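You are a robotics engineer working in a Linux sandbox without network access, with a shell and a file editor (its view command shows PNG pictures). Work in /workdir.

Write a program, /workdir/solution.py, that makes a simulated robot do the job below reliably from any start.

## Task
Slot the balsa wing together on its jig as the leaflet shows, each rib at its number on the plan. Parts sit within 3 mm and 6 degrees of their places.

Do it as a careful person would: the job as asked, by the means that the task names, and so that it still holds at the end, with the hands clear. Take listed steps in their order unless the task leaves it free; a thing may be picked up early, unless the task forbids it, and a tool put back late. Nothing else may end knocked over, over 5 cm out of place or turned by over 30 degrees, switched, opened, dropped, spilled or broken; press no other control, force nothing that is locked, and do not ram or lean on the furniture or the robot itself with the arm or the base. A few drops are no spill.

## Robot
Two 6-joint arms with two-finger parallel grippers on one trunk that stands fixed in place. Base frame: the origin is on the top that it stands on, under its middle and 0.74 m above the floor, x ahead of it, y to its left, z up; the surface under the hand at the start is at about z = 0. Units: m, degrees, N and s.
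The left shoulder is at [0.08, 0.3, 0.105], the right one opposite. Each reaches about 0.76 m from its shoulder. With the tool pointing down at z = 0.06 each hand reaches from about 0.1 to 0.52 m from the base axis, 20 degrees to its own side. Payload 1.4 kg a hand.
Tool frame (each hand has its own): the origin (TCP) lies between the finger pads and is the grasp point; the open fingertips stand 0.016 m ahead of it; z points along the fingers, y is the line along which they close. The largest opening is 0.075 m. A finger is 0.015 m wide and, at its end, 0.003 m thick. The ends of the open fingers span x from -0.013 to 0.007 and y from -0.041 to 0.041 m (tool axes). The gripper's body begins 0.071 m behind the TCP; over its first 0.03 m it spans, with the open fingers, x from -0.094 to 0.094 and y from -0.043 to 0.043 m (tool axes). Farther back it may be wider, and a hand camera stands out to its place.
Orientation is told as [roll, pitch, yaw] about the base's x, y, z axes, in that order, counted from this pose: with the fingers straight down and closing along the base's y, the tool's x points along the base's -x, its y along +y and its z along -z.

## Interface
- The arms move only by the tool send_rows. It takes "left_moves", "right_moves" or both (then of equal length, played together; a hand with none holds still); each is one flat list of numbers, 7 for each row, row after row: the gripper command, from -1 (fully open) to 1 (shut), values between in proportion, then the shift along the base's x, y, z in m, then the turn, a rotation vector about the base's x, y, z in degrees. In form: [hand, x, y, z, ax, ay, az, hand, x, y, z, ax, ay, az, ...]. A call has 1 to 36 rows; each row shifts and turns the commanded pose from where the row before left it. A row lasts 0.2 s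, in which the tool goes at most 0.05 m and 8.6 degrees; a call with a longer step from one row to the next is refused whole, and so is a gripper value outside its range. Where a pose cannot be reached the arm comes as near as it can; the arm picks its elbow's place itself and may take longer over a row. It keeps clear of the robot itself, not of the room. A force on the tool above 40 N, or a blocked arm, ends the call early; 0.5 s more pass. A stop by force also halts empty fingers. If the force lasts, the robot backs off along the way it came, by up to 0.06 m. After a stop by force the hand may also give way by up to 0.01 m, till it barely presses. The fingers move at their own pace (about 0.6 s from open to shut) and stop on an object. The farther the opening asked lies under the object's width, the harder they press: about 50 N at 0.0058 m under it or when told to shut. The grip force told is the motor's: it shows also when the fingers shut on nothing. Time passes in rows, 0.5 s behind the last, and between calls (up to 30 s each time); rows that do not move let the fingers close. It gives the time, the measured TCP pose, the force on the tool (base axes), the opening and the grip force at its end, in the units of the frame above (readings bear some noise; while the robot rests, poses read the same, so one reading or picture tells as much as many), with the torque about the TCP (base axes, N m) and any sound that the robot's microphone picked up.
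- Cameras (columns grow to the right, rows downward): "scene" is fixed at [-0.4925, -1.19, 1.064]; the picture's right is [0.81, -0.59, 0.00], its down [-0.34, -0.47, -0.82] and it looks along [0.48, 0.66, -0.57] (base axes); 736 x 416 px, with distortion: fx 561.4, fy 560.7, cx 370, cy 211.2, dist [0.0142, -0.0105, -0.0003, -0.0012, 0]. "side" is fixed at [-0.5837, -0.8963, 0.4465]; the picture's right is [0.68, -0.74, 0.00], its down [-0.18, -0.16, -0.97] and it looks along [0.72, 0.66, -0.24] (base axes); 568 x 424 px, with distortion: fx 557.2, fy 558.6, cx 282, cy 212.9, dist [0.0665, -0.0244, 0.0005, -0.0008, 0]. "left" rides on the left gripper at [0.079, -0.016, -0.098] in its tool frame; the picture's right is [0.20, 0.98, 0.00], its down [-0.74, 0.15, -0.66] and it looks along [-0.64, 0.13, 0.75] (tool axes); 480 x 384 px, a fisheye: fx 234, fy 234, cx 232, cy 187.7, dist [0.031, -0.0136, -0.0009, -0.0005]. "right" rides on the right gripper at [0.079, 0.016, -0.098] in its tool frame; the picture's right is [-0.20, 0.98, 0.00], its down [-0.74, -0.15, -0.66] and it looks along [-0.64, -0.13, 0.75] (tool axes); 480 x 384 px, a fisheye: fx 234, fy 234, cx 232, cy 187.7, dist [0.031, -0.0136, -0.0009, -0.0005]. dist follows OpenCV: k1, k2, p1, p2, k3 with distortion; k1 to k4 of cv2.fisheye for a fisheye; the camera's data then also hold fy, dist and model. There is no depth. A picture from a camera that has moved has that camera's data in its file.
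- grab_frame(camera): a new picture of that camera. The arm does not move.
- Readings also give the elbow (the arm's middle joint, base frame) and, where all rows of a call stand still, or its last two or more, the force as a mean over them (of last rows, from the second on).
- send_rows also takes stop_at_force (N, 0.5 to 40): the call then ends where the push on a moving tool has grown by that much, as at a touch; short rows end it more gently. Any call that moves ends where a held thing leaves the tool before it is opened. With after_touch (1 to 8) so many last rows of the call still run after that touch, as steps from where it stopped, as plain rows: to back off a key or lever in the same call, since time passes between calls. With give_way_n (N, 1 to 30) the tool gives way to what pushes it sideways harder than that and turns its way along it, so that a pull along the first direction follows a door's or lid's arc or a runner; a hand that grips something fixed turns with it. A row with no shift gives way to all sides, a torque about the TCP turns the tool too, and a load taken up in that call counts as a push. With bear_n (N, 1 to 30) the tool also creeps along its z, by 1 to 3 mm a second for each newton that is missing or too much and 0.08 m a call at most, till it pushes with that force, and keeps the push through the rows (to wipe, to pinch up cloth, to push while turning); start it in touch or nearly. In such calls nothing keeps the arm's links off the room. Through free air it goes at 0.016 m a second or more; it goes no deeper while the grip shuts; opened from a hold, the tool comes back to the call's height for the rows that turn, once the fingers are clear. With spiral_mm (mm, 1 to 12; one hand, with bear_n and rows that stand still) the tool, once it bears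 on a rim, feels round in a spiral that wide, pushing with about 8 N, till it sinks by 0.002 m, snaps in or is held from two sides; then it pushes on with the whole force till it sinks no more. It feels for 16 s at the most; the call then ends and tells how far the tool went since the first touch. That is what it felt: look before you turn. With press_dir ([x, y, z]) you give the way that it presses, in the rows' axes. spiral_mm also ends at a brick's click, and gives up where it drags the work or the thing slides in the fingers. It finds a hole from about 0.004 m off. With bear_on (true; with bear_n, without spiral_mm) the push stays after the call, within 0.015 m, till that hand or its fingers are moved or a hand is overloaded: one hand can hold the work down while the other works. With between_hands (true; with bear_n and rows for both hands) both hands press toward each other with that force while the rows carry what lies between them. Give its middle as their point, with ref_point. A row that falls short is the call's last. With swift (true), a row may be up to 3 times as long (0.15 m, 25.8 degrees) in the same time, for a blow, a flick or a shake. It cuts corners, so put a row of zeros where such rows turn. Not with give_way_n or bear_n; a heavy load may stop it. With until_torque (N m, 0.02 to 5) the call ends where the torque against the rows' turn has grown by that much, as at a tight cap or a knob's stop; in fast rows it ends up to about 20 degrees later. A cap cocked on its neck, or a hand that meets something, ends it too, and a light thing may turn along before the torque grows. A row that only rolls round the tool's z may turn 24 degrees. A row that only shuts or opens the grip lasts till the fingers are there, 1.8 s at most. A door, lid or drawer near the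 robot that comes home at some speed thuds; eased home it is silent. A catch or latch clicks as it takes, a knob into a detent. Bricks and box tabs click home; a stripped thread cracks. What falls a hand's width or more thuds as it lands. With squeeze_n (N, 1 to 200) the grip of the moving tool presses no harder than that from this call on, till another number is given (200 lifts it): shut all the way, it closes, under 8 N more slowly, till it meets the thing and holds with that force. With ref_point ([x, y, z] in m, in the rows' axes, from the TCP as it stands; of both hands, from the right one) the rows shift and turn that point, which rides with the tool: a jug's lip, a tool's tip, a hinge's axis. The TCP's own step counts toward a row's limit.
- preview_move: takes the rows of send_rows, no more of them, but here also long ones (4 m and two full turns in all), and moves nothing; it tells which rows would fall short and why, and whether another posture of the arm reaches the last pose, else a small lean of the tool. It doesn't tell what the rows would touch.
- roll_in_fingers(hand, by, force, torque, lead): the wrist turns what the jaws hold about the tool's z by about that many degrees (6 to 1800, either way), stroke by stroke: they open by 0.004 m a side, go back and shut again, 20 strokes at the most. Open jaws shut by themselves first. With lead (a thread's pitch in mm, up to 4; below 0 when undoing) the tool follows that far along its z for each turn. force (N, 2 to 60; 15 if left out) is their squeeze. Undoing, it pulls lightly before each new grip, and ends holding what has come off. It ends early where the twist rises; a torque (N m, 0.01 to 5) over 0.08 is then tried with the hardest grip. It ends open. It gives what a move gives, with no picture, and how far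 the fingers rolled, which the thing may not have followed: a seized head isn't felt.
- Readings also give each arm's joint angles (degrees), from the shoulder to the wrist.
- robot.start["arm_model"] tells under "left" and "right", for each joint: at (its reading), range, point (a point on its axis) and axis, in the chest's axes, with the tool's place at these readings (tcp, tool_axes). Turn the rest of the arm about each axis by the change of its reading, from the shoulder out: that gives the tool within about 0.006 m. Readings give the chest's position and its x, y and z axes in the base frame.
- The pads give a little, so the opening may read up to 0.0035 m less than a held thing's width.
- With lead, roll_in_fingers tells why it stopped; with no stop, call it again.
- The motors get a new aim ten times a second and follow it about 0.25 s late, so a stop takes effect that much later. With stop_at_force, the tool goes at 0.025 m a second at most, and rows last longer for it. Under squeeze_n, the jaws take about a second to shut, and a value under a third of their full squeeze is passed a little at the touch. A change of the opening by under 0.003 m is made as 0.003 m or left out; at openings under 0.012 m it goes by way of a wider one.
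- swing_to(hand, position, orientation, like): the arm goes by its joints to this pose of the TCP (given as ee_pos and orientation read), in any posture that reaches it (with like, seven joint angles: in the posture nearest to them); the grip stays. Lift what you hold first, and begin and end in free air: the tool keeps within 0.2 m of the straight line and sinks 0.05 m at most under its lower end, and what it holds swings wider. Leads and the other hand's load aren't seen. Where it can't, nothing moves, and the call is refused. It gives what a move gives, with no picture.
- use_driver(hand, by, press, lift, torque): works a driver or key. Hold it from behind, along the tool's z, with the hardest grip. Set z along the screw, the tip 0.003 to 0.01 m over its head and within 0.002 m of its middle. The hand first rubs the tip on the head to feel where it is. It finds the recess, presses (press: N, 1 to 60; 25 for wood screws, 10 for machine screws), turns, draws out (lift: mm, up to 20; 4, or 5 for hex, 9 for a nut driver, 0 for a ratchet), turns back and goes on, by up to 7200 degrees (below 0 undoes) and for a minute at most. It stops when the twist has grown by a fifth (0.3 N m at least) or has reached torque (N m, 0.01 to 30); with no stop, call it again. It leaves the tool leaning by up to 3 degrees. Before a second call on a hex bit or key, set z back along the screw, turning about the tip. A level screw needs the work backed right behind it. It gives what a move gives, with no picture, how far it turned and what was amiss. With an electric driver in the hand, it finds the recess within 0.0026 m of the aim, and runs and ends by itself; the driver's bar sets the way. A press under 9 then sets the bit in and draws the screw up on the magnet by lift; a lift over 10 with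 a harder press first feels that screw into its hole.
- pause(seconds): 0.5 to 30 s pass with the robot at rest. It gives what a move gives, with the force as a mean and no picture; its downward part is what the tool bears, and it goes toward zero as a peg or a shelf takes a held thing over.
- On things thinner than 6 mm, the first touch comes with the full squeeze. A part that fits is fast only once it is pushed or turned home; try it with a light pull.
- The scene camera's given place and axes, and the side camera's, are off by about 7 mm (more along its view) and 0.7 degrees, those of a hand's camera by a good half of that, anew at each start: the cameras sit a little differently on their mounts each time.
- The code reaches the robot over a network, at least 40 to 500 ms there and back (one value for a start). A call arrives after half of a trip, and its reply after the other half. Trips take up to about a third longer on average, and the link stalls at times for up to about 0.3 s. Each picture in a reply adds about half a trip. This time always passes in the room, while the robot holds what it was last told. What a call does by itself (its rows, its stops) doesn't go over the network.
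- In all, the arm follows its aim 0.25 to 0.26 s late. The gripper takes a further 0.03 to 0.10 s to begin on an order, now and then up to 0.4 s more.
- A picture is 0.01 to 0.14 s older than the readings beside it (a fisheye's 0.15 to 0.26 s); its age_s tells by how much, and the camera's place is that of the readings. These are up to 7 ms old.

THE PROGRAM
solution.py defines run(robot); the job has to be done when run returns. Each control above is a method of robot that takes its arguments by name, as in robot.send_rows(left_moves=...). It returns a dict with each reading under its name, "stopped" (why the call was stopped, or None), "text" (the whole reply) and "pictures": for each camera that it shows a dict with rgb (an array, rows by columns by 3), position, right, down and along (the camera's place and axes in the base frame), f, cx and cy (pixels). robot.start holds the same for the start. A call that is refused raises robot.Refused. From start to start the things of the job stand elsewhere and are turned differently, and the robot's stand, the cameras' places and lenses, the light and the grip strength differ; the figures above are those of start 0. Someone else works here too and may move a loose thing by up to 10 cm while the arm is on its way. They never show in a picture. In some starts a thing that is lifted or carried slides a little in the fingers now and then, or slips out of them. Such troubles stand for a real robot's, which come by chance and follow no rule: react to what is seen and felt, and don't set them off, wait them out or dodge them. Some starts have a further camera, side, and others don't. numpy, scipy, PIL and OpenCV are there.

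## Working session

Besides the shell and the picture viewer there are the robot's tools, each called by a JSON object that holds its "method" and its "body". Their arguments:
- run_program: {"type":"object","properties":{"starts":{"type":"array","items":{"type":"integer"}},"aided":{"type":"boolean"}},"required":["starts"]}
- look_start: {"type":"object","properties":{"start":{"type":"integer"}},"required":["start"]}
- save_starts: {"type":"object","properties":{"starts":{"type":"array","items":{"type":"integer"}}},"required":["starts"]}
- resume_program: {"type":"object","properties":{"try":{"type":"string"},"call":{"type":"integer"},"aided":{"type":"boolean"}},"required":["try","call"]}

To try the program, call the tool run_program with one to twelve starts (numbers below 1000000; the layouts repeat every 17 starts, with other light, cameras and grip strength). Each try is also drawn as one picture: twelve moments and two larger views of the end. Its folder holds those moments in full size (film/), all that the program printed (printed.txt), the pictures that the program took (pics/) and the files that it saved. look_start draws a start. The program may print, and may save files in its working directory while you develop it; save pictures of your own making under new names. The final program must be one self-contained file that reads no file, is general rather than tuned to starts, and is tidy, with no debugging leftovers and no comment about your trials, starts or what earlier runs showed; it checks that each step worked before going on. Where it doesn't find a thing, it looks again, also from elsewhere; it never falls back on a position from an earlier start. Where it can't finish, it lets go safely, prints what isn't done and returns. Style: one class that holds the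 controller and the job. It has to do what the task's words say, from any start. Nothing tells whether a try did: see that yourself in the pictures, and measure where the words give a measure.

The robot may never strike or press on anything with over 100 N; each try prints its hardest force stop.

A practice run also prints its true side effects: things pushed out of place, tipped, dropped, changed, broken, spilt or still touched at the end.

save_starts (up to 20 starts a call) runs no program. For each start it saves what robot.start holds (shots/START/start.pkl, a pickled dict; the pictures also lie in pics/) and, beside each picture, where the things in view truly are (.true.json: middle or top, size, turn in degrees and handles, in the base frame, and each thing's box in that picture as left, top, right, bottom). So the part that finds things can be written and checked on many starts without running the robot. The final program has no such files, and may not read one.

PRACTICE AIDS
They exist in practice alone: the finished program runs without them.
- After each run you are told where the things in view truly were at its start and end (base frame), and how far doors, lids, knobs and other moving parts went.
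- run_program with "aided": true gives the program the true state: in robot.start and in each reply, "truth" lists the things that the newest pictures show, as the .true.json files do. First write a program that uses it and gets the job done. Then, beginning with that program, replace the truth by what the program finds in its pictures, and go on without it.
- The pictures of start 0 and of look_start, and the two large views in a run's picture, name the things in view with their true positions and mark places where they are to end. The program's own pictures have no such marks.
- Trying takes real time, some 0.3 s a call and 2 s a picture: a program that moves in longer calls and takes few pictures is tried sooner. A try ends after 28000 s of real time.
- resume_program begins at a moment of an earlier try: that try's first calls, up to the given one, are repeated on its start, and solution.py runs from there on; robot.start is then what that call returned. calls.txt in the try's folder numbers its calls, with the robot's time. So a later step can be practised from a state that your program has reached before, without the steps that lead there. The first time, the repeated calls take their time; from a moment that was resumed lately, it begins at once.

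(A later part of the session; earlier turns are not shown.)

```bash
cd /workdir && sed -n 1,480p src/d_builder.py
```

```text
# ------------------------------------------------------------- the builder

FIXTURES = ("jig", "rib rack", "stick rack")
TABLE = ((0.08, 0.72), (-0.6, 0.6))
SLACK = np.array([0.13, 0.09, 0.09, 0.12, 0.1, 0.13]) * DEG
SHAKE = np.array([0.5, 0.8, -0.8, 1.3, 1.3, 1.3]) * DEG
FULL_GAP = 75 * MM
HEADROOM = 55 * MM
SQUEEZE = 20
PADS_GIVE = 0.7 * MM
OPENINGS = np.array([3, 5, 8, 14]) * MM
DETOUR = 2.5
TRIM_STEP = np.repeat([6 * MM, 2 * DEG], 3)
LEAN = np.array([2.5 * MM, 2.5 * MM, 0, 0, 0, 0.6 * DEG])
NEAR_LIMIT = 0.15
LEAFLET_REACH = 0.24
MEETING = shift(0.3, 0, 0.14)
PLAY = (1, 0.3, 0.2), (1, 0.1, 0.2)
SLIDE = (3, 0.1, 1.2), (0.2, 2, 0.1)
SHOVE = (3, 2, 1.5), (2, 1, 1)
GRIPPER_BODY = np.array([(x, y, z) for x, z in ((-95, -50), (-45, -50), (10, -50), (60, -65), (105, -70))
                         for y in range(-45, 46, 9)]) * MM


def other_hand(hand):
    return HANDS[hand == HANDS[0]]


class WingBuilder:
    """The controller and the job. A step that goes wrong raises RuntimeError and is tried anew."""

    def __init__(self, robot):
        self.robot, self.reading, self.troubles = robot, robot.start, (RuntimeError, robot.Refused)
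        self.parts, self.random = make_parts(), np.random.default_rng(0)
        self.shapes = {name: part.shape for name, part in self.parts.items()}
        self.shapes.update(zip(FIXTURES, (jig_shape(), rib_rack_shape(), stick_rack_shape())))
        self.fingers = {side: finger_shape(side) for side in (-1, 1)}
        self.fine_grid, self.coarse_grid = make_grid(*TABLE, 1 * MM), make_grid(*TABLE, 4 * MM)
        unknowns = [*self.shapes, *map(" ".join, product(HANDS, ("foot", "offset", "slack", "camera")))]
        self.blocks = {name: slice(6 * index, 6 * index + 6) for index, name in enumerate(unknowns)}
        self.covariance = np.zeros((6 * len(unknowns),) * 2)
        self.things, self.last_seen, self.arms, self.far_limit, self.side = {}, {}, {}, 0.155, np.zeros(3)
        for hand in HANDS:
            picture, tool = robot.start["pictures"][hand], self.read_tool(hand)
            chain, mount = make_chain(robot.start, hand), inverse(tool) @ camera_pose(picture)
            self.arms[hand] = Record(chain=chain, lens=make_lens(picture), mount=mount, joints=chain.home,
                                     offset=np.zeros(6), slack=np.zeros(6), trim=np.zeros(6), command=tool,
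                                     gap=FULL_GAP, parked=False)
            pivot = adjoint(shift(*chain.points[0]))
            self.believe(f"{hand} foot", None, np.eye(4), pivot @ doubt(3, (0.5, 0.8, 0)) @ pivot.T)
            self.believe(f"{hand} camera", hand, mount, doubt(3.5, 0.35))
            self.renew(f"{hand} offset", np.eye(6) * (2 * DEG) ** 2)
            self.renew(f"{hand} slack", np.diag(SLACK ** 2))
        for one, other in product(HANDS, HANDS):
            self.covariance[self.blocks[f"{one} foot"], self.blocks[f"{other} foot"]] += doubt((30, 30, 0), (0, 0, 6))

    # ---- what is known

    def renew(self, name, covariance):
        block = self.blocks[name]
        self.covariance[block], self.covariance[:, block] = 0, 0
        self.covariance[block, block] = covariance

    def loosen(self, name, covariance):
        self.covariance[self.blocks[name], self.blocks[name]] += covariance

    def believe(self, name, parent, frame, covariance):
        """Take a thing to be at this pose in a fixture's or a hand's axes (None: the base's)."""
        self.things[name] = Record(parent=parent, frame=frame)
        self.renew(name, covariance)

    def forget(self, name):
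        self.last_seen[name] = self.where(name)
        del self.things[name]

    def lose(self, name, reason):
        """End a step because a part isn't as believed; unless a hand holds it, it has to be sought anew."""
        if self.things[name].parent not in HANDS:
            self.forget(name)
        raise RuntimeError(reason)

    def locate(self, name):
        """A pose in the base, and the step in its own axes that a change of each unknown makes."""
        if name is None:
            return np.eye(4), np.zeros((6, len(self.covariance)))
        if name in HANDS:
            arm = self.arms[name]
            tool, jacobian = forward(arm.chain, arm.joints + arm.offset + arm.slack)
            foot, slopes = self.locate(f"{name} foot")
            slopes = adjoint(inverse(tool)) @ slopes
            for kind in ("offset", "slack"):
                slopes[:, self.blocks[f"{name} {kind}"]] = adjoint(pose(axes=tool[:3, :3].T)) @ jacobian
            return foot @ tool, slopes
        thing = self.things[name]
        parent, slopes = self.locate(thing.parent)
        slopes = adjoint(inverse(thing.frame)) @ slopes
        slopes[:, self.blocks[name]] += np.eye(6)
        return parent @ thing.frame, slopes

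    def relate(self, name, other):
        (frame, slopes), (origin, origin_slopes) = self.locate(name), self.locate(other)
        frame = inverse(origin) @ frame
        return frame, slopes - adjoint(inverse(frame)) @ origin_slopes

    def where(self, name, other=None):
        return self.relate(name, other)[0]

    def carried_by(self, parent):
        return [name for name in ORDER if name in self.things and self.things[name].parent == parent]

    def absorb(self, slopes, firmness, pull, floor):
        """One update of the filter by a fit, which is trusted no further than the floor."""
        across = self.covariance @ slopes.T
        gain = across @ np.linalg.inv(np.eye(6) + firmness @ (slopes @ across + floor))
        change = gain @ pull
        self.covariance -= gain @ firmness @ across.T
        self.covariance = (self.covariance + self.covariance.T) / 2
        for name, thing in self.things.items():
            thing.frame = nudged(thing.frame, change[self.blocks[name]])
        for hand, arm in self.arms.items():
            arm.offset += change[self.blocks[f"{hand} offset"]]
            arm.slack += change[self.blocks[f"{hand} slack"]]

    def heights(self, without=None):
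        """The height of what stands on the table, over the fine grid."""
        names = [name for name in self.shapes if name in self.things and name != without]
        return from_above([(self.shapes[name], self.where(name)) for name in names], self.fine_grid)[0]

    def obstacles(self, name):
        """The heights of all but this part, and of the room left for the leaflet that leans back behind the jig."""
        heights = self.heights(without=name)
        x, y, _ = np.moveaxis(apply(self.where(None, "jig"), np.dstack([self.fine_grid.places, heights])), -1, 0)
        return np.maximum(heights, 2 * (x - self.far_limit) * (abs(y) < LEAFLET_REACH), dtype=np.float32)

    def height_at(self, heights, points):
        return lookup(heights, (points[..., :2] - self.fine_grid.origin) / self.fine_grid.cell)

    def buried(self, points, heights):
        """Whether most of these points lie well within other things."""
        return np.median(self.height_at(cv2.dilate(heights, None, iterations=2), points) - points[:, 2]) > 3 * MM

    # ---- seeing

    def sketch(self, view, trial=()):
        """Draw the fingers, the known things and those on trial (name: pose) as a view would show them."""
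        base = inverse(view.camera)
        frames = dict({name: self.where(name) for name in self.shapes if name in self.things}, **dict(trial))
        placed = {name: (self.shapes[name], base @ frame) for name, frame in frames.items()}
        for side, shape in self.fingers.items():
            placed[side] = shape, self.where(view.hand, f"{view.hand} camera") @ shift(y=side * view.gap / 2)
        drawing = draw(view, placed, base[:3, 2])
        view.clear = view.lens.inside & ~grown(covered(drawing, self.fingers) > 0, 4)
        return drawing

    def marks_of(self, view, drawing, names, frame):
        """The marks of drawn things, as those of one body with this pose in the camera."""
        found = [(edge_marks(view, drawing, name, view.lens.inside if name in self.fingers else view.clear),
                  inverse(frame) @ drawing.placed[name][1]) for name in names]
        found = [item for item in found if item[0]]
        return joined(found) if found else None

    def measure(self, view, name, marks, floor, least=0.38):
        """Fit marks that ride on a thing, and learn from the fit if it is a good one."""
        if not marks:
            return None
        frame, slopes = self.relate(name, f"{view.hand} camera")
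        fit = fit_edges(view, marks, frame, slopes @ self.covariance @ slopes.T + floor)
        fit.good = fit.match > least and fit.surprise < 6 and fit.size > 8
        if fit.good:
            self.absorb(slopes, fit.firmness, fit.pull, floor)
            view.camera = self.where(f"{view.hand} camera")
        return fit

    def track(self, view):
        camera = f"{view.hand} camera"
        held = self.carried_by(view.hand)
        fixtures = sorted((name for name in FIXTURES if name in self.things),
                          key=lambda name: norm(self.where(name, view.hand)[:3, 3]))
        drawing = self.sketch(view)
        for name in fixtures[:1]:
            marks = self.marks_of(view, drawing, [name] + self.carried_by(name), drawing.placed[name][1])
            self.measure(view, name, marks, doubt(0.3, 0.1))
            drawing = self.sketch(view)
        if not held:
            marks = self.marks_of(view, drawing, self.fingers, self.where(view.hand, camera))
            marks = marks and chosen(marks, marks["point"][:, 2] > -45 * MM)
            self.measure(view, view.hand, marks, doubt(0.4, 0.5))
        for name in fixtures + [name for name in ORDER if name in self.things]:
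            if norm(drawing.placed[name][1][:3, 3]) < 0.4:
                self.measure(view, name, edge_marks(view, drawing, name, view.clear), doubt(0.1, 0.04))
        return view

    def snap(self, hand):
        view = make_view(self.robot.grab_frame(camera=hand)["pictures"][hand], self.arms[hand].lens)
        view.hand, view.gap, view.camera = hand, self.reading[f"{hand}_finger_gap"], self.where(f"{hand} camera")
        return view

    def look(self, hand):
        return self.track(self.snap(hand))

    def try_place(self, views, members, frame, covariance):
        """Fit a group (name: pose in the group) to views from a guessed pose, without believing in it."""
        for share in (1, 0.2, 0.03):
            fits, left = [], covariance * share
            for view in views:
                drawing = self.sketch(view, {name: frame @ own for name, own in members.items()})
                seen = inverse(view.camera) @ frame
                marks = self.marks_of(view, drawing, members, seen)
                if marks:
                    fit = fit_edges(view, marks, seen, left)
                    fit.bare = bare_spots(view, drawing, list(members)[-1])
                    frame = view.camera @ fit.frame
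                    left = np.linalg.inv(np.linalg.inv(left) + fit.firmness) + doubt(0.6, 0.15)
                    fits.append(fit)
        size = sum(fit.size for fit in fits)
        return Record(frame=frame, fits=fits, size=size, match=sum(fit.size * fit.match for fit in fits) / (size + 1e-9))

    def shows(self, view, name, leeway=0):
        """Whether a view bears out that a part is where it is believed to be, and not elsewhere within the leeway."""
        drawing = self.sketch(view)
        marks, bare = edge_marks(view, drawing, name, view.clear), bare_spots(view, drawing, name)
        if not marks:
            return False
        fit, rival = (fit_edges(view, marks, drawing.placed[name][1], doubt(0.4, 0.1) + more) for more in (0, leeway))
        self.say('   shows', name, round(fit.match * 100), round(rival.match * 100), round(fit.size), bare.sum(), len(bare))
        return (fit.match > max(0.22, 0.75 * rival.match) and fit.size > 8
                and bare.sum() * self.parts[name].length < 16 * MM * len(bare))

    # ---- moving

    def read_tool(self, hand):
        return shift(*self.reading[f"{hand}_ee_pos"]) @ turn(*self.reading[f"{hand}_orientation"]) @ DOWN

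    def bearing(self, hand):
        return self.reading[f"{hand}_contact_force"][2]

    def send(self, hand, commands, rest=2, **options):
        """Play commanded poses, one a row where a row can go that far, and some rows of rest."""
        arm, units = self.arms[hand], np.repeat([1, DEG], 3)
        poses = [arm.command, *commands]
        poses = np.array(poses + poses[-1:] * rest)
        steps = base_step(poses[:-1], poses[1:])
        counts = rows_for(steps, 1.15).astype(int) + 1
        steps = np.repeat(steps / counts[:, None], counts, 0)
        for batch in np.split(steps, range(36, len(steps), 36)):
            rows = np.insert(batch / units, 0, 1 - 2 * arm.gap / FULL_GAP, 1)
            self.reading = self.robot.send_rows(**{f"{hand}_moves": rows.ravel().tolist()}, **options)
            arm.command, arm.parked = reduce(moved, batch, arm.command), False
            self.note_joints(hand)
            trouble = self.reading["stopped"] or ("out of reach" in self.reading["text"] and "a move fell short")
            if trouble:
                arm.command, arm.trim = self.read_tool(hand), np.zeros(6)
                raise RuntimeError(f"the {hand} arm stopped: {trouble}")

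    def note_joints(self, hand):
        """Read an arm's joints; the farther they have turned, the less is left of what was known of their slack."""
        arm, block = self.arms[hand], self.blocks[f"{hand} slack"]
        earlier, arm.joints = arm.joints, backward(arm.chain, self.read_tool(hand))[0]
        kept = 0.94 * np.exp(-abs(arm.joints - earlier).max() / (40 * DEG))
        arm.slack *= kept
        self.covariance[block] *= kept
        self.covariance[:, block] *= kept
        self.loosen(f"{hand} slack", np.diag(SLACK ** 2) * (1 - kept ** 2))
        self.loosen(f"{hand} offset", np.eye(6) * (0.01 * DEG) ** 2)

    def commands_for(self, hand, tools, shake=0):
        """What to command so that the tool truly gets to these poses; a shake frees the joints' friction."""
        arm = self.arms[hand]
        joints = backward(arm.chain, self.where(None, f"{hand} foot") @ tools)[0] - arm.offset - arm.slack
        joints += (shake * (-1) ** np.arange(len(tools)))[:, None] * SHAKE
        return within_reach(arm.chain, np.array([moved(tool, arm.trim) for tool in forward(arm.chain, joints)[0]]))

    def move(self, hand, *tools, speed=1.0, rest=2):
        """Go through these poses on straight lines, turning the way that the wrist can without dipping the load."""
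        arm, commands = self.arms[hand], []
        corners = np.array([arm.command, *self.commands_for(hand, tools)])
        joints, share = backward(arm.chain, corners)[0], np.linspace(0, 1, 200)[:, None]
        for start, end, first, last in zip(corners, corners[1:], joints, joints[1:]):
            frames = forward(arm.chain, first + (last - first) * share)[0]
            frames[:, :3, 3] = start[:3, 3] + (end[:3, 3] - start[:3, 3]) * share
            lows = self.lowest(hand, frames)
            frames[:, 2, 3] += (min(lows[0], lows[-1]) - lows).clip(0)
            frames = within_reach(arm.chain, frames)
            rows = np.cumsum(rows_for(base_step(frames[:-1], frames[1:]), speed))
            commands += list(frames[1:][np.searchsorted(rows, np.linspace(0, rows[-1], int(rows[-1]) + 2)[1:])])
        self.send(hand, commands, rest)

    def settle(self, hand, tool):
        """Go to a pose near by and shake the joints free of their friction."""
        self.move(hand, tool, speed=0.3, rest=0)
        self.send(hand, self.commands_for(hand, [tool] * 10, np.linspace(1.2, 0, 10)))

    def lowest(self, hand, tools):
        """The height of the lowest point of the fingertips and what they hold, at each of these poses."""
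        load = [apply(self.things[name].frame, self.shapes[name].corners) for name in self.carried_by(hand)]
        return (tools[..., 2, :3] @ np.vstack([[0, 0, FINGERTIP], *load]).T).min(-1) + tools[..., 2, 3]

    def raised(self, hand, tool):
        """A pose lifted till the hand and its load clear everything on the table."""
        return shift(z=max(0, HEADROOM - self.lowest(hand, tool))) @ tool

    def in_lane(self, hand, tool):
        """A pose shifted to where the hand and its load can turn between the robot and the leaflet."""
        jig, middle, radius = self.where("jig"), tool[:3, 3], 0.06
        for name in self.carried_by(hand):
            middle = apply(tool @ self.things[name].frame, self.shapes[name].middle)
            radius = self.parts[name].length / 2
        back = min(0, self.far_limit - radius - apply(inverse(jig), middle)[0])
        return shift(max(back, NEAR_LIMIT + radius - middle[0])) @ tool

    def travel(self, hand, tool):
        """Go over everything to above a pose, with the other arm out of the way."""
        self.park(other_hand(hand))
        start, end = self.raised(hand, self.where(hand)), self.raised(hand, tool)
        far = "jig" in self.things and norm(base_step(start, end) / np.repeat([0.05, 15 * DEG], 3)) > 1
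        self.move(hand, start, *[self.in_lane(hand, corner) for corner in (start, end) if far], end)

    def aside(self, hand, x, y, z, yaw=0):
        """A pose with the fingers down; y and yaw count toward the hand's own side."""
        side = np.sign(self.arms[hand].chain.points[0, 1])
        return shift(x, side * y, z) @ turn(yaw=side * yaw) @ DOWN

    def park(self, hand):
        if not self.arms[hand].parked:
            self.move(hand, self.raised(hand, self.where(hand)), self.aside(hand, 0.24, 0.42, 0.13, 30))
            self.arms[hand].parked = True

    def spare(self, hand, tools):
        """For these poses: how many degrees an arm's joints have to spare, and its elbow's bend."""
        arm = self.arms[hand]
        joints, reached = backward(arm.chain, self.where(None, f"{hand} foot") @ tools)
        joints -= arm.offset
        spare = np.minimum(joints - arm.chain.limits[0], arm.chain.limits[1] - joints).min(-1) / DEG
        return np.where(reached, spare, -20), joints[..., 2] / DEG

    def effort(self, hand, tools):
        """How awkward these poses are for an arm; infinite where it has no room to spare."""
        spare, elbow = self.spare(hand, tools)
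        return np.where((spare > 5) & (elbow > 20), (2.4 - spare / 6).clip(0) ** 2 + (2 - elbow / 35).clip(0) ** 2, np.inf)

    # ---- finding things

    def chart(self, views, heights, part=None):
        """A top view without the wood that known parts explain or that can't be this part's."""
        known = [name for name in ORDER if name in self.things]
        for view in views:
            explained = covered(self.sketch(view), known) > 0
            view.explained = grown(explained | other_wood(view, part.shape) if part else explained, 2)
        return mosaic(views, self.coarse_grid, heights + np.zeros(self.coarse_grid.places.shape[:2]))

    def best_views(self, views, name, frame):
        return sorted(views, key=lambda view: -visibility(view.lens, view.clear, view.camera, self.shapes[name], frame))

    def inspect(self, name, afresh=False):
        """Bring an open hand to where its camera sees a part best; afresh, from another side than last time."""
        shape, frame = self.shapes[name], self.where(name)
        middle = apply(frame, shape.middle)
        tools = [shift(*middle[:2]) @ turn(yaw=yaw) @ shift(x, y, 0.09) @ DOWN
                 for x, y, yaw in product(np.arange(-0.15, 0.1, 0.04), np.arange(-0.16, 0.17, 0.04), range(-150, 151, 30))]
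        tools, options = np.array([tool for tool in tools if 0.17 < tool[0, 3] < 0.43]), []
        tools = tools[self.clashes(shift(z=-25 * MM) @ tools, FULL_GAP, self.obstacles(name)) == 0]
        for hand, arm in self.arms.items():
            for tool, effort in zip(tools, self.effort(hand, tools)):
                camera = tool @ arm.mount
                if effort < np.inf and not (afresh and self.side @ unit(camera[:3, 3] - middle) > 0.85):
                    merit = visibility(arm.lens, arm.clear, camera, shape, frame)
                    options.append((merit / (4 + arm.parked + effort), hand, tool))
        _, hand, tool = max(options, key=lambda option: option[0])
        self.arms[hand].gap, self.side = FULL_GAP, unit((tool @ self.arms[hand].mount)[:3, 3] - middle)
        self.travel(hand, tool)
        return hand

    def sweep(self, hand, attempt=0):
        """Look over a hand's half of the table, from other places at each attempt."""
        views, wander = [], np.random.default_rng(attempt).uniform(-1, 1, (4, 4)) * [0.02, 0.05, 0.01, 20] * bool(attempt)
        self.arms[hand].gap = FULL_GAP
        for place in wander + [(0.27, 0.05, 0.13, 0), (0.36, 0.1, 0.1, -80), (0.35, 0.24, 0.12, -80), (0.34, 0.38, 0.12, 0)]:
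            self.travel(hand, self.where(f"{hand} foot") @ self.aside(hand, *place))
            views.append(self.look(hand))
        return views

    def find_fixture(self, name, views):
        """Seek the jig, or a rack with its parts in it, in these views."""
        members = {name: np.eye(4), **RACKS.get(name, {})}
        guesses = likely_places([(self.shapes[member], frame) for member, frame in members.items()],
                                *self.chart(views, 15 * MM), self.coarse_grid, [0, 1] if name in RACKS else [1, 2], 3)
        trials = [self.try_place(self.best_views(views, name, frame)[:1], members, frame, doubt(7, 2))
                  for frame in guesses]
        self.say(name, [(round(t.match, 2), round(t.size), (t.frame[:3, 3] * 1e3).round()) for t in trials])
        trials = [trial for trial in trials if trial.match > (0.2 if name in RACKS else 0.5) and trial.size > 100]
        best = max(trials, key=lambda trial: trial.size * (trial.match - 0.15), default=None)
        if best and name not in self.things:
            level = shift(z=-best.frame[2, 3]) @ levelled(best.frame)
            self.believe(name, None, level, doubt((2, 2, 0.2), (0.05, 0.05, 0.7)) * (name in RACKS))
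            for member, frame in RACKS.get(name, {}).items():
                self.believe(member, name, frame, part_doubt(self.parts[member], *PLAY))
        return best

    def calibrate(self, hand):
        """Find the jig, by which all places are reckoned, and learn an arm's errors from looks at it."""
        arm = self.arms[hand]
        for x, y in ((0.26, 0.06), (0.24, -0.02), (0.26, 0.2), (0.34, 0.1), (0.2, 0.1), (0.3, 0.35)):
            self.travel(hand, self.aside(hand, x, y, 0.12))
            view = self.snap(hand)
            trial = self.find_fixture("jig", [view])
            if trial:
                break
        else:
            raise RuntimeError("the jig isn't to be seen")
        fit, arm.clear = trial.fits[0], view.clear
        for floor in (doubt(6, 2), doubt(2, 0.6), doubt(0.7, 0.2)):
            frame, slopes = self.relate("jig", f"{hand} camera")
            self.absorb(slopes, fit.firmness, fit.firmness @ own_step(frame, fit.frame), floor)
        for *place, gap in ((0, 0.08, 0.07, 0, 20), (0.04, 0.04, 0.08, -45, 50), (0.04, 0.05, 0.11, -90, 20)):
            arm.gap = gap * MM
            self.travel(hand, self.where("jig") @ self.aside(hand, *place))
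            self.look(hand)

    def number_ribs(self, views):
        """Tell the ribs in the rack apart by where their tails end. Gives those that aren't among them."""
        reach, wood, looks = np.arange(66, 110, 0.5), 0, 0
        line = np.stack(np.broadcast_arrays(reach, np.arange(-2, 3)[:, None], 7), -1) * MM
        for view in views:
            rack = inverse(view.camera) @ self.where("rib rack")
            pixels = project(view.lens, np.array([apply(rack @ slot, line) for slot in RIB_SLOTS]))
            clear = lookup(view.clear, pixels).all(1)
            wood, looks = wood + resample(view.traits[..., 0], pixels).max(1) * clear, looks + clear
        tails = reach[0] + (wood / looks.clip(1)).sum(1) / 2 - 1
        misses = abs(tails - rib_tail(np.arange(1, 10))[:, None]).clip(0, 3)
        slots = linear_sum_assignment(misses)[1]
        self.say('tails', slots, tails[slots] - rib_tail(np.arange(1, 10)))
        for name, slot in zip(RIBS, slots):
            self.believe(name, "rib rack", RIB_SLOTS[slot], part_doubt(self.parts[name], *PLAY))
        return [name for name, miss, slot in zip(RIBS, misses, slots) if miss[slot] > 2.5]

    def find_rack(self, rack, views):
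        for attempt in range(1, 5):
            if self.find_fixture(rack, views):
                views = [self.look(self.inspect(name)) for name in list(RACKS[rack])[1::3]]
                unmatched = self.number_ribs(views) if rack == "rib rack" else []
                absent = [name for name in RACKS[rack]
                          if name in unmatched or not any(self.shows(view, name) for view in views)]
                found = len(absent) <= 0.6 * len(RACKS[rack])
                self.say('absent', absent)
                for name in absent if found else [rack, *RACKS[rack]]:
                    del self.things[name]
                if found:
                    return views
            views = [view for hand in HANDS for view in self.sweep(hand, attempt)]
        raise LookupError(f"the {rack} isn't to be seen")

    def try_part(self, views, name, frame, rough=True):
        """Fit a part to views from a guessed pose, and score the fit; a stick is tried either way round."""
        part, views = self.parts[name], self.best_views(views, name, frame)
        if rough:
            covariance = part_doubt(part, (20, 5, 6), (0.3, 1 / part.length, 1 / part.length))
            frame = fit_wood(views[:4], part.shape, frame, covariance)
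        covariance = part_doubt(part, (3, 1.5, 1.5), (1 + part.width / (8 * MM), 0.3 / part.length, 1))
        trials = [self.try_place(views[:2], {name: np.eye(4)}, frame, covariance)]
        if name in STICKS and trials[0].match > 0.25:
            first, slides = trials.pop().frame, np.arange(-48, 49) * MM
            for frame in (first, first @ about_middle(part.shape, turn(yaw=180))):
                scores = sum(slide_scores(view, edge_marks(view, self.sketch(view, {name: frame}), name, view.clear),
                                          inverse(view.camera) @ frame, slides) for view in views[:2])
                self.say('   cand slide', slides[scores.argmax()] / MM, scores.max().round(1), np.median(scores).round(1))
                frame = frame @ shift(y=slides[scores.argmax()])
                trials.append(self.try_place(views[:2], {name: np.eye(4)}, frame, doubt(1.5, 0.7)))
        for trial in trials:
            bare = np.concatenate([[1]] + [fit.bare for fit in trial.fits])
            trial.score = trial.size * (trial.match - 0.25) - bare.sum() / 5
            trial.good = trial.match > 0.33 and trial.size > 30 and bare.mean() * part.length < 16 * MM
            self.say('   cand', name, round(trial.score, 1), (trial.frame[:3, 3] * 1e3).round(), round(np.arctan2(trial.frame[1, 0], trial.frame[0, 0]) / DEG), round(trial.match, 2), round(trial.size), bare.sum(), len(bare))
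        return [trial for trial in trials if trial.good]

    def spot(self, name, views):
        """Seek a part in the wood that no other part explains: where it is believed to be, or else all over.

        One that was lost may lean on something or lie on its side.
        """
        part, grid, all_over = self.parts[name], self.coarse_grid, name not in self.things
```

```bash
cd /workdir && sed -n 481,1100p src/d_builder.py | head -c 29500
```

```text
        if not all_over:
            self.forget(name)
        likely = [self.last_seen[name]] + [self.where("jig") @ part.seat] * all_over if name in self.last_seen else []
        heights, guesses = self.heights(), list(likely)
        bed = cv2.morphologyEx(heights, cv2.MORPH_CLOSE, np.ones((41, 41), np.uint8))
        chart = self.chart(views, self.height_at(bed, grid.places) + part.shape.middle[2], part)
        if all_over:
            guesses += [shift(z=np.percentile(self.height_at(bed, apply(frame, part.shape.corners)), 70)) @ frame
                        for frame in likely_places([(part.shape, np.eye(4))], *chart, grid, [0], 5)]
        trials = [trial for frame in likely for trial in self.try_part(views, name, frame, rough=False)]
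        for frame, angle in product(guesses, np.linspace(-90, 90, 9) if all_over and likely and part.sides else [0]):
            trials += self.try_part(views, name, frame @ rolled(part.shape, angle))
        trials = [trial for trial in trials if not self.buried(apply(trial.frame, part.spine), heights)]
        if trials:
            best = max(trials, key=lambda trial: trial.score)
            self.believe(name, None, best.frame, part_doubt(part, (1.5, 1, 1), (1, 0.7, 0.7)))
        return bool(trials)

    def find(self, name, views=()):
        """Seek a part in the views at hand and then all over the table, and make sure of it by a look of its own."""
        for attempt in range(5):
            if views and self.spot(name, views):
                if self.spot(name, [self.look(self.inspect(name, afresh=attempt > 1)), *views]):
                    return
            views = [view for hand in HANDS for view in self.sweep(hand, attempt)]
        raise LookupError(f"the {name} isn't to be seen")

    def survey(self):
        views = []
        for hand in HANDS:
            self.calibrate(hand)
            views += self.sweep(hand)
        for rack in reversed(RACKS):
            views += self.find_rack(rack, views)
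        for name in reversed(ORDER):
            if name not in self.things:
                self.find(name, views)
                x, y, _ = apply(self.where(name, "jig"), self.shapes[name].corners).T
                self.far_limit = max(self.far_limit, *(x + 0.02) * (abs(y) < LEAFLET_REACH - 0.05))

    # ---- choosing a grip

    def clashes(self, tools, gap, heights):
        """How deep (mm) the gripper would dig into what stands on the table at each of these poses."""
        hull = np.vstack([shape.samples["point"][::2] + [0, side * gap / 2, 0] for side, shape in self.fingers.items()])
        hull = np.vstack([hull[hull[:, 2] > -15 * MM], GRIPPER_BODY])
        points = hull @ np.swapaxes(tools[..., :3, :3], -1, -2) + tools[..., None, :3, 3]
        return (self.height_at(heights, points) - points[..., 2]).max(-1).clip(0) / MM

    def stance(self, name, tool=DOWN):
        """The stance of a part, upright or on a side, whose top faces a hand in this pose."""
        part, up = self.parts[name], -tool[:3, 2] @ self.where(name)[:3, :3]
        return max([part, *part.sides], key=lambda stance: stance.on_floor[2, :3] @ up + 0.2 * (stance is part))

    def tightness(self, stance, tools, heights, openings):
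        """The cost of each opening (the first axis) round a part: what the fingers meet as they shut, and how narrow it is.

        A wide part is tipped over by a finger that comes down on its edge, so it needs a wide opening the most.
        """
        clashes = np.maximum.accumulate([self.clashes(tools, stance.width + opening, heights) for opening in openings])
        return (clashes.T + (openings[-1] - openings) / MM * (1 if stance.wide else 0.2)).T

    def gap_for(self, name, tool, openings):
        stance, heights = self.stance(name, tool), cv2.dilate(self.obstacles(name), None, iterations=2)
        return stance.width + openings[self.tightness(stance, tool, heights, openings).argmin()]

    def grip_costs(self, stance, frames, heights, openings):
        """The cost of each hand and grip (the last two axes) for a part at each of these poses."""
        tools = (np.array(frames)[:, None] @ stance.grips).reshape(-1, 4, 4)
        high = tools.copy()
        high[:, 2, 3] += np.repeat([HEADROOM - apply(frame, stance.shape.corners)[:, 2].min() for frame in frames],
                                   len(stance.grips)).clip(0)
        clashes = self.tightness(stance, tools, heights, openings).min(0)
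        costs = np.array([self.effort(hand, tools) + self.effort(hand, high) + clashes for hand in HANDS])
        return np.swapaxes(costs.reshape(2, len(frames), -1), 0, 1) + stance.costs / 2

    def rests(self, name, heights):
        """Free places that bear a part level: on the jig's board, beside it and on the empty rib rack."""
        shape, found = self.shapes[name], []
        near, firm = cv2.dilate(heights, np.ones((21, 21), np.uint8)), cv2.erode(heights, np.ones((5, 5), np.uint8))
        places = [self.where("jig") @ shift(x * MM, y * MM) for x in (-33, 20, 70, 168, -92) for y in range(-120, 121, 40)]
        if not self.carried_by("rib rack"):
            places += [self.where("rib rack") @ shift(20 * MM, y * MM) for y in (-82, -16, 16, 82)]
        feet = np.array([arm.chain.points[0, :2] for arm in self.arms.values()])
        for place, yaw in product([place for place in places if norm(feet - place[:2, 3]).min() > 0.17], range(0, 360, 30)):
            frame = place @ turn(yaw=yaw) @ shift(*-shape.middle[:2])
            points = apply(frame, shape.samples["point"])
            frame[2, 3] = self.height_at(near, points).max()
            borne = (shape.samples["point"] - shape.middle)[self.height_at(firm, points) > frame[2, 3] - MM]
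            stance = np.minimum(borne.max(0, initial=0), -borne.min(0, initial=0)) / np.ptp(shape.corners, axis=0)
            if stance[:2].min() > 0.2 and points[:, 0].min() > NEAR_LIMIT:
                found.append(frame)
        return found

    def plan(self, name, failures):
        """A hand and a grip for a part, and where to set it down if no grip takes it to its seat in one go.

        A wide part that is to be set down first may be fetched with the fingers leaning across it, or by its rim.
        """
        part, heights = self.parts[name], self.obstacles(name)
        fetches = np.array(list(product((0, -9, 9, -18, 18), (0, 3))) if part.wide else [(0, 0)])
        offsets = np.array([shift(z=rise * MM) @ about_middle(part.shape, turn(roll=lean)) for lean, rise in fetches])
        here = self.grip_costs(part, self.where(name) @ offsets, cv2.dilate(heights, None, iterations=2), OPENINGS)
        here += (abs(fetches) @ [0.15, 0.4])[:, None, None] + failures * self.random.random(here.shape)
        there = self.grip_costs(part, [self.where("jig") @ part.seat @ part.way[-1]], heights, np.array([-2 * MM]))[0]
        costs, rest = here[:1] + there, None
        rests = self.rests(name, heights) if costs.min() > DETOUR else []
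        if rests:
            between, onward = self.grip_costs(part, rests, heights, OPENINGS[-1:]), there
            for _ in range(2):
                by_rest = between + (between + onward).min((1, 2), keepdims=True) + DETOUR
                onward = np.minimum(there, by_rest.min(0) + DETOUR)
            totals = (here.min(0) + by_rest).min((1, 2))
            if totals.min() < costs.min():
                costs, rest = here + between[totals.argmin()], rests[totals.argmin()]
        if costs.min() > 40:
            raise LookupError(f"no grip reaches the {name}")
        fetch, hand, grip = np.unravel_index(costs.argmin(), costs.shape)
        self.say('plan', name, HANDS[hand], 'grip', grip, 'fetch', fetches[fetch], round(costs.min(), 1), 'direct', round((here[0] + there).min(), 1), None if rest is None else (rest[:3, 3] * 1e3, round(np.arctan2(rest[1, 0], rest[0, 0]) / DEG)))
        return HANDS[hand], offsets[fetch] @ part.grips[grip], rest

    # ---- handling a part

    def watch(self, hand, name):
        """Look, and make sure of a part; it may have slid in the fingers or been moved."""
        part, held = self.parts[name], self.things[name].parent == hand
        change = part_doubt(part, *(SLIDE if held else SHOVE)) + part_doubt(part, (0, 0, 0), (part.width / (12 * MM), 0, 0))
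        self.loosen(name, change / 25)
        view = self.look(hand)
        for share in (1, 9, 0):
            if name in self.carried_by(other_hand(hand)) or self.shows(view, name, min(share, 1) * change):
                return view
            self.loosen(name, share * change)
            self.track(self.track(view))
        self.lose(name, f"the {name} isn't where it was")

    def steer(self, hand, name, aim, tolerance):
        """Settle, look and correct till the fingertips, and the line that they pinch, lie close to aim().

        Where they touch down a little early, they stay that much higher.
        """
        arm, line, rise = self.arms[hand], np.array([[-0.07, 0, FINGERTIP], [0.07, 0, FINGERTIP]]), np.eye(4)
        for gain in (0.8, 0.6, 0.5, 0.4, 0.4):
            tool = rise @ aim()
            if self.spare(hand, tool)[0] < 1.5:
                raise RuntimeError(f"the {hand} arm doesn't reach where the {name} needs it")
            self.settle(hand, tool)
            if self.bearing(hand) > 4.5:
                rise = shift(z=base_step(aim(), self.where(hand))[2] + 0.5 * MM)
            else:
                arm.trim += gain * (base_step(self.read_tool(hand), arm.command) - arm.trim).clip(-TRIM_STEP, TRIM_STEP)
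            if rise[2, 3] > 5 * MM:
                raise RuntimeError(f"the {hand} hand has come down on something")
            self.watch(hand, name)
            self.say('   steer', mmdeg(base_step(tool, self.where(hand))), 'aim', mmdeg(base_step(tool, aim())), 'trim', mmdeg(arm.trim), self.bearing(hand))
            if norm(apply(tool, line) - apply(aim(), line)).max() > 25 * MM:
                raise RuntimeError(f"the {name} has moved")
            miss = norm((apply(self.where(hand), line) - apply(rise @ aim(), line)) * [1, 1, 0.6]).max()
            if miss < tolerance:
                break
        if miss > 2.5 * tolerance:
            raise RuntimeError(f"the {hand} hand doesn't get to where the {name} needs it")

    def holds(self, hand, name):
        """Whether the fingers have stopped at a part's width."""
        width, gap = self.stance(name, self.where(hand)).width, self.reading[f"{hand}_finger_gap"]
        return self.arms[hand].gap == 0 and abs(gap - width) < 1.8 * MM + 0.1 * width

    def pinch(self, hand, name):
        """Shut the fingers gently on a part between them, which squares it to them.

        A plain stick's sides look alike, so it is the width felt that tells how it lies.
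        """
        arm, part, seen = self.arms[hand], self.parts[name], self.stance(name, self.where(hand))
        for arm.gap in (seen.width + 1.5 * MM, 0):
            self.send(hand, [], rest=4, squeeze_n=SQUEEZE)
        self.say('   gap', self.reading[hand + '_finger_gap'] / MM)
        stance = min([seen] + [part, *part.sides] * part.plain,
                     key=lambda stance: abs(stance.width - PADS_GIVE - self.reading[f"{hand}_finger_gap"]))
        self.things[name].frame = self.things[name].frame @ about_middle(part.shape, spin(part.along, stance.roll - seen.roll))
        if not self.holds(hand, name):
            self.lose(name, f"the fingers haven't got the {name}")
        frame = self.where(name, hand)
        across = frame[:3, abs(frame[1, :3]).argmax()]
        twist = np.cross(across, [0, np.sign(across[1]), 0]) * [0.5 if stance.wide else 1, 1, 1]
        frame = moved(shift(z=FINGERTIP), np.r_[0, 0, 0, twist]) @ shift(z=-FINGERTIP) @ frame
        frame[1, 3] = -frame[1, 2] * part.shape.middle[2]
        self.believe(name, hand, frame, part_doubt(part, (0.7, 0.3, 0.5), (0.5 + abs(twist[0]) / DEG / 2, 0.3, 0.3)))
        if stance is not seen:
            raise RuntimeError(f"the {name} has another side up than it seemed")

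    def grasp(self, hand, name, grip):
        """Steer the fingers round a part, with a halt just above it where room is scarce, and shut them."""
        def aim(height=0):
            return shift(z=height) @ self.where(name) @ grip

        self.arms[hand].gap = self.gap_for(name, aim(), OPENINGS)
        self.travel(hand, aim())
        self.steer(hand, name, lambda: self.raised(hand, aim()), 5 * MM)
        if self.arms[hand].gap < self.stance(name, aim()).width + OPENINGS[-1]:
            self.steer(hand, name, lambda: aim(13 * MM), 1.6 * MM)
        self.steer(hand, name, aim, 1.6 * MM)
        self.pinch(hand, name)

    def lift(self, hand, name):
        tool = self.where(hand)
        self.send(hand, self.commands_for(hand, [shift(z=z * MM) @ tool for z in range(2, 22, 3)], 0.5), rest=0)
        self.move(hand, self.raised(hand, tool), speed=0.5, rest=0)
        if not self.holds(hand, name):
            raise RuntimeError(f"the {name} has left the fingers")

    def plan_handover(self, name):
        """For a part on its side: the hand that picks it up, its grip, the other's grip and the part's pose between them."""
        part, side, options = self.parts[name], self.stance(name), []
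        here = self.grip_costs(side, [self.where(name)], cv2.dilate(self.obstacles(name), None, iterations=2), OPENINGS)[0]
        apart = abs(np.subtract.outer(*((stance.grips @ shift(-8 * MM))[:, part.along, 3] for stance in (side, part))))
        crowding = np.where(apart > 35 * MM, (4 - apart / (20 * MM)).clip(0), np.inf)
        for yaw in (-30, 30, 150, 210):
            meeting = MEETING @ turn(yaw=yaw + 90 * part.along) @ spin(part.along, side.roll / 2) @ shift(*-part.shape.middle)
            giver = int(meeting[1, 2] > 0)
            costs = crowding + np.add.outer(self.effort(HANDS[giver], meeting @ side.grips) + here[giver],
                                            self.effort(HANDS[1 - giver], meeting @ part.grips) + part.costs)
            give, take = np.unravel_index(costs.argmin(), costs.shape)
            options.append((costs.min(), HANDS[giver], side.grips[give], part.grips[take], meeting))
            self.say('handover', yaw, HANDS[giver], give, take, round(costs.min(), 1), round(here[giver][give], 1), round(apart[give, take], 3))
        cost, *choice = min(options, key=lambda option: option[0])
        if cost > 40:
            raise LookupError(f"no grip reaches the {name} as it lies")
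        return choice

    def stand_up(self, name):
        """Pick up a part that lies on its side and pass it to the other hand, which takes it by its top."""
        giver, give, take, meeting = self.plan_handover(name)
        taker = other_hand(giver)
        self.grasp(giver, name, give)
        self.lift(giver, name)
        self.travel(giver, meeting @ give)
        self.steer(giver, name, lambda: meeting @ inverse(self.things[name].frame), 5 * MM)
        try:
            self.arms[taker].gap = self.parts[name].width + 2 * OPENINGS[-1]
            self.move(taker, meeting @ take @ shift(z=-0.12), meeting @ take @ shift(z=-0.04))
            for back, tolerance in ((25 * MM, 4 * MM), (0, 2 * MM)):
                self.steer(taker, name, lambda: self.where(name) @ take @ shift(z=-back), tolerance)
            self.pinch(taker, name)
        finally:
            free = giver if self.carried_by(taker) else taker
            self.arms[free].gap = self.stance(name, self.where(free)).width + OPENINGS[-1]
            self.send(free, [], rest=4)
            self.move(free, self.where(free) @ shift(z=-0.12), speed=0.3)

    def follow(self, hand, name, descent, level, wiggle=0):
        """Go to a level on a held part's way and learn from the sideways lag. Gives the height and the lag."""
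        reach, rows = self.parts[name].length / 2, 32 if wiggle else 6
        tools = np.array(descent.way[::-1]) @ inverse(self.things[name].frame)
        steps = base_step(np.broadcast_to(tools[0], tools.shape), tools)

        def on_way(height):
            step = np.array([np.interp(height, steps[:, 2], column) for column in steps.T])
            return np.r_[step[:2], height, step[3:]] + descent.probe

        phases = np.linspace(0, np.pi, rows)[:, None]
        sways = wiggle * (2 * np.sin(phases)).clip(0, 1) * np.sin(phases * [10, 8, 0, 0, 0, 6]) * [1, 1, 0, 0, 0, 1.5 / reach]
        path = [moved(tools[0], on_way(height) + descent.lean + sway)
                for height, sway in zip(np.interp(range(rows), [-1, 2], [descent.level, level]), sways)]
        self.send(hand, self.commands_for(hand, path, (np.arange(rows)[::-1] / 4).clip(0, 0.6)), rest=0)
        step = base_step(tools[0], self.where(hand))
        lag = on_way(max(level, step[2] - MM)) - step
        descent.level, descent.lean = level, (descent.lean + 0.5 * lag).clip(-LEAN, LEAN)
        self.say('     down', round(level / MM, 1), mmdeg(step), 'lean', mmdeg(descent.lean)[[0, 1, 5]], 'W' * bool(wiggle), self.bearing(hand))
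        return step[2], norm(lag[:2]) + abs(lag[5]) * reach

    def sink(self, hand, name, descent, height):
        """Let a held part down a little at a time till it bears on something. Gives the height at which it does."""
        stalls = 0
        while stalls < (1 if height < MM else 2 if self.bearing(hand) > 3.5 else 4) and height > -3 * MM:
            earlier = height
            height = self.follow(hand, name, descent, height - (3.3 + 1.5 * stalls) * MM)[0]
            stalls = stalls + 1 if earlier - height < 0.6 * MM or self.bearing(hand) > 7 else 0
        return height

    def work_in(self, hand, name, descent, height, wiggle):
        """Wiggle a part under a light push, so that its notches find their mates, and let it down farther."""
        return self.sink(hand, name, descent, self.follow(hand, name, descent, height - 2 * MM, wiggle)[0])

    def ease(self, hand, name, descent, height):
        """Take the push off a part that is down. A plain stick is then slid up to the root stop."""
        self.follow(hand, name, descent, height - 0.5 * MM)
        if self.parts[name].plain and self.near_seat(name) and height < 4 * MM:
            tool, rootward, slide = self.where(hand), self.where("jig")[:3, 1], 5.5 * MM - self.parts[name].way[-1][1, 3]
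            path = [pose(rootward * min(far * MM, slide)) @ tool for far in range(1, 12)]
            self.send(hand, self.commands_for(hand, path, 0.5), rest=0)
            self.say('   slid', mmdeg(base_step(tool, self.where(hand))), self.reading[hand + '_contact_force'])

    def lower(self, hand, name, way, attempts):
        """Bring a held part down along its way. Where it stays on a rim: lift it, look, and try a little aside."""
        part = self.parts[name]

        def start():
            return way[0] @ inverse(self.things[name].frame)

        self.travel(hand, start())
        self.loosen(name, part_doubt(part, (3, 0, 0.3), (0, 0.3, 0)))
        before = self.things[name].frame
        self.watch(hand, name)
        self.say('   held', mmdeg(own_step(before, self.things[name].frame)))
        self.steer(hand, name, start, 2 * MM)
        descent = Record(way=way, level=way[0][2, 3] - way[-1][2, 3], lean=np.zeros(6), probe=np.zeros(6))
        for attempt in range(1, attempts + 1):
            for _ in range(3):
                height, lag = self.follow(hand, name, descent, descent.level - 0.7 * MM)
                if lag < 0.9 * MM:
                    break
            height = self.sink(hand, name, descent, height)
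            if attempts > 1 and height > 1.2 * MM:
                height = self.work_in(hand, name, descent, height, min(1.6 + 0.6 * attempt, 3.4) * MM)
            self.say('   lowered', round(height / MM, 1), 'probe', mmdeg(descent.probe)[[0, 1, 5]], 'part', mmdeg(own_step(way[-1], self.where(name))), 'in hand', mmdeg(own_step(before, self.things[name].frame)))
            if height < (1.8 + 0.7 * attempt) * MM or attempt == attempts:
                break
            descent.lean /= 2
            self.follow(hand, name, descent, height + 4.5 * MM)
            self.loosen(name, part_doubt(part, (0.3, 0, 0.3), (0, 0.7, 0)))
            self.watch(hand, name)
            descent.probe = self.random.normal(size=6) * [1, 1, 0, 0, 0, 2 / part.length] * 0.2 * MM * attempt
        self.ease(hand, name, descent, height)

    def press_home(self, hand, name):
        """Work a part that stuck on its way into the seat straight down."""
        seat = self.where("jig") @ self.parts[name].seat
        way = [shift(z=20 * MM) @ seat, seat]
        step = base_step(seat @ inverse(self.things[name].frame), self.where(hand))
        descent = Record(way=way, level=step[2], lean=np.zeros(6), probe=step * [1, 1, 0, 0, 0, 1])
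        height = self.sink(hand, name, descent, step[2])
        descent.probe = np.zeros(6)
        for wiggle in (2.2 * MM, 3.4 * MM):
            height = self.work_in(hand, name, descent, height, wiggle) if height > 1.2 * MM else height
        self.ease(hand, name, descent, height)

    def touch(self, name):
        """Bring shut fingers down to a part's top, so that it will go along with them. Gives the hand."""
        part = self.parts[name]
        grips = shift(z=2 * part.shape.middle[2] - apply(part.grips[0], [-3 * MM, 0, FINGERTIP])[2]) @ part.grips
        costs = [self.effort(hand, self.where("jig") @ part.seat @ grips) + part.costs for hand in HANDS]
        hand, grip = np.unravel_index(np.argmin(costs), np.shape(costs))
        hand, grip = HANDS[hand], grips[grip]

        def aim(height):
            frame, top = self.where(name), shift(*part.shape.middle * [1, 1, 2])
            return shift(z=height) @ levelled(frame @ top) @ inverse(top) @ grip

        self.arms[hand].gap = 3 * MM
        self.travel(hand, aim(0))
        self.steer(hand, name, lambda: aim(8 * MM), 1.6 * MM)
        self.believe(name, hand, inverse(grip), doubt(1, 1))
        return hand

    def give_up_hold(self, hand, name):
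        """Set the fingers to open a little, for the next part may be close, and expect the part to settle."""
        part, frame = self.parts[name], self.where(name, "jig")
        if self.near_seat(name) and norm(own_step(part.seat @ part.way[-1], frame)[[part.across, 2]]) < 3 * MM:
            frame = part.seat
        tilts = 1 + part.width / (6 * MM), 7 * MM / part.length / DEG, 0.5
        self.believe(name, "jig", frame, part_doubt(part, (2, 1, 1.5), tilts))
        openings = OPENINGS[:1] if name == "tip block" and self.near_seat(name) else OPENINGS[1:-1]
        self.arms[hand].gap = self.gap_for(name, self.where(hand), openings)

    def release(self, hand, name):
        """Take the strain off the arm, open, and draw the fingers out along their length."""
        tool = self.where(hand)
        self.send(hand, self.commands_for(hand, [tool]), rest=0)
        self.give_up_hold(hand, name)
        self.send(hand, [], rest=3)
        self.move(hand, tool @ shift(z=-20 * MM), speed=0.15, rest=0)
        self.move(hand, self.raised(hand, self.where(hand)), rest=0)

    def recover(self, hand):
        """After trouble: let go of what is in its notches or isn't truly held, rise, and come to rest in free air."""
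        arm = self.arms[hand]
        for name in self.carried_by(hand):
            if self.near_seat(name, 8 * MM):
                self.give_up_hold(hand, name)
            elif not self.holds(hand, name):
                self.forget(name)
        if arm.gap == 0 and not self.carried_by(hand):
            arm.gap = min(FULL_GAP, self.reading[f"{hand}_finger_gap"] + OPENINGS[-1])
        for _ in range(3):
            try:
                self.send(hand, [], rest=3)
                self.move(hand, self.raised(hand, self.where(hand)), speed=0.3)
                self.settle(hand, shift(z=15 * MM) @ self.in_lane(hand, self.raised(hand, self.where(hand))))
                arm.command, arm.trim = self.read_tool(hand), np.zeros(6)
                return
            except self.troubles as trouble:
                print(trouble)

    def near_seat(self, name, limit=12 * MM):
        """Whether all of a part's middle line lies this close to its place in the seat."""
        part = self.parts[name]
        misses = norm(apply(self.where(name, "jig") - part.seat, part.spine)) if name in self.things else np.inf
        return np.max(misses) < limit + part.width / 4

    def seated(self, name):
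        """Whether a part lies in its seat; close to it, the notches rule out what a view leaves open sideways."""
        part = self.parts[name]
        if part.plain and self.where(name, "jig")[1, 1] + self.where(name, "stick rack")[1, 1] / 2 < 0:
            self.believe(name, None, self.where(name) @ about_middle(part.shape, turn(yaw=180)), doubt(1, 0.5))
        frame, slopes = self.relate(name, "jig")
        step, covariance, guided = own_step(part.seat, frame), slopes @ self.covariance @ slopes.T, [part.across, 5]
        notched = step - covariance[:, guided] @ np.linalg.solve(covariance[np.ix_(guided, guided)], step[guided])
        free, notched = (norm(s[:3] + np.cross(s[3:], part.shape.corners)).max() for s in (step, notched))
        self.say('state', name, mmdeg(step), round(free / MM, 1), round(notched / MM, 1), 'truth', self.truly(name))
        return free < 6 * MM and min(free, notched) < 2.6 * MM

    def carry(self, hand, name, rest):
        """Take a held part to its seat, or to a rest; after trouble, once more if it is still held."""
        part = self.parts[name]
        for last in (False, True):
            try:
                if rest is None:
                    return self.lower(hand, name, self.where("jig") @ part.seat @ part.way, 6)
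                return self.lower(hand, name, [shift(z=8 * MM) @ rest, rest], 1)
            except self.troubles as trouble:
                self.say('TROUBLE', trouble)
                self.recover(hand)
                if last or not self.carried_by(hand):
                    raise

    def put_down(self, hand):
        """Set what a hand still holds on the nearest free place, or else on the flat end of the stick rack."""
        for name in self.carried_by(hand):
            grip = self.stance(name, self.where(hand)).on_floor @ inverse(self.things[name].frame)
            rests = self.rests(name, self.obstacles(name)) or [self.where("stick rack") @ STICK_BERTHS[2]]
            tools = np.array(rests) @ grip
            distances = norm(tools[:, :3, 3] - self.where(hand)[:3, 3])
            tool = tools[(self.spare(hand, tools)[0].clip(max=10) - 10 * distances).argmax()]
            self.travel(hand, tool)
            for height in np.arange(20, -5, -3) * MM:
                self.move(hand, shift(z=height) @ tool, speed=0.2, rest=0)
                if self.bearing(hand) > 4:
                    break
            self.release(hand, name)

    def check(self, name):
        """Look at a part; where it is near its seat but doesn't seem to be in it, look from elsewhere too.

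        A notched stick that isn't in may be the wrong way round, so its pose is then found anew.
        """
        views = [self.watch(self.inspect(name), name)]
        if self.near_seat(name) and not self.seated(name):
            views.append(self.watch(self.inspect(name, afresh=True), name))
            if name in ORDER[:3] and not self.seated(name):
                self.find(name, views)

    def fit(self, name):
        """Bring a part into its seat from wherever it is, unless a look shows it there.

        One that has stuck on its way in is pressed home, and if that doesn't help, taken out and put in anew.
        """
        part, pressed, failures = self.parts[name], False, 0
        for _ in range(12):
            try:
                for hand in HANDS:
                    self.put_down(hand)
                if name not in self.things:
                    self.find(name)
                if self.things[name].parent == "jig" or self.near_seat(name):
                    self.check(name)
                if self.seated(name):
                    self.believe(name, "jig", part.seat, part_doubt(part, *PLAY))
                    return
                if self.stance(name) is not part:
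                    self.stand_up(name)
                    continue
                built_in = any(map(self.near_seat, ORDER[ORDER.index(name) + 1:]))
                hemmed_in = name == "tip block" and self.where(name, "jig")[2, 1] < 0.15
                pressed = self.near_seat(name) and (built_in or hemmed_in or not pressed)
                if pressed and name == "tip block":
                    hand = self.touch(name)
                else:
                    hand, grip, rest = self.plan(name, failures)
                    self.grasp(hand, name, grip)
                if pressed:
                    self.press_home(hand, name)
                else:
                    self.lift(hand, name)
                    self.carry(hand, name, rest)
                self.release(hand, name)
            except self.troubles as trouble:
                self.say('TROUBLE', trouble)
                print(trouble)
                failures += 1
                for hand in HANDS:
                    if not self.arms[hand].parked:
                        self.recover(hand)
        raise LookupError(f"the {name} doesn't go into its seat")

    def run(self):
        """Fit the parts in the leaflet's order, and go over them all o
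```

```bash
cd /workdir && sed -n 481,1200p src/d_builder.py | tail -c +29501; ps aux | grep t33 | head
```

```text
nce more."""
        left_to_do = list(ORDER)
        try:
            self.survey()
            while left_to_do:
                self.fit(left_to_do[0])
                left_to_do.pop(0)
            for name in ORDER[1:-1]:
                self.fit(name)
            print("The wing is slotted together.")
        except (LookupError, *self.troubles) as trouble:
            print(f"Not done, for {trouble}. Left to fit: {', '.join(left_to_do) or 'nothing'}.")
        for hand in HANDS:
            try:
                self.put_down(hand)
                self.park(hand)
            except self.troubles as trouble:
                print(trouble)


def mmdeg(s): return np.asarray(s) / np.repeat([MM, DEG], 3)


def run(robot):
    WingBuilder(robot).run()
agent    10000  0.0  0.0   4320  2592 ?        S    09:45   0:00 grep t33
```

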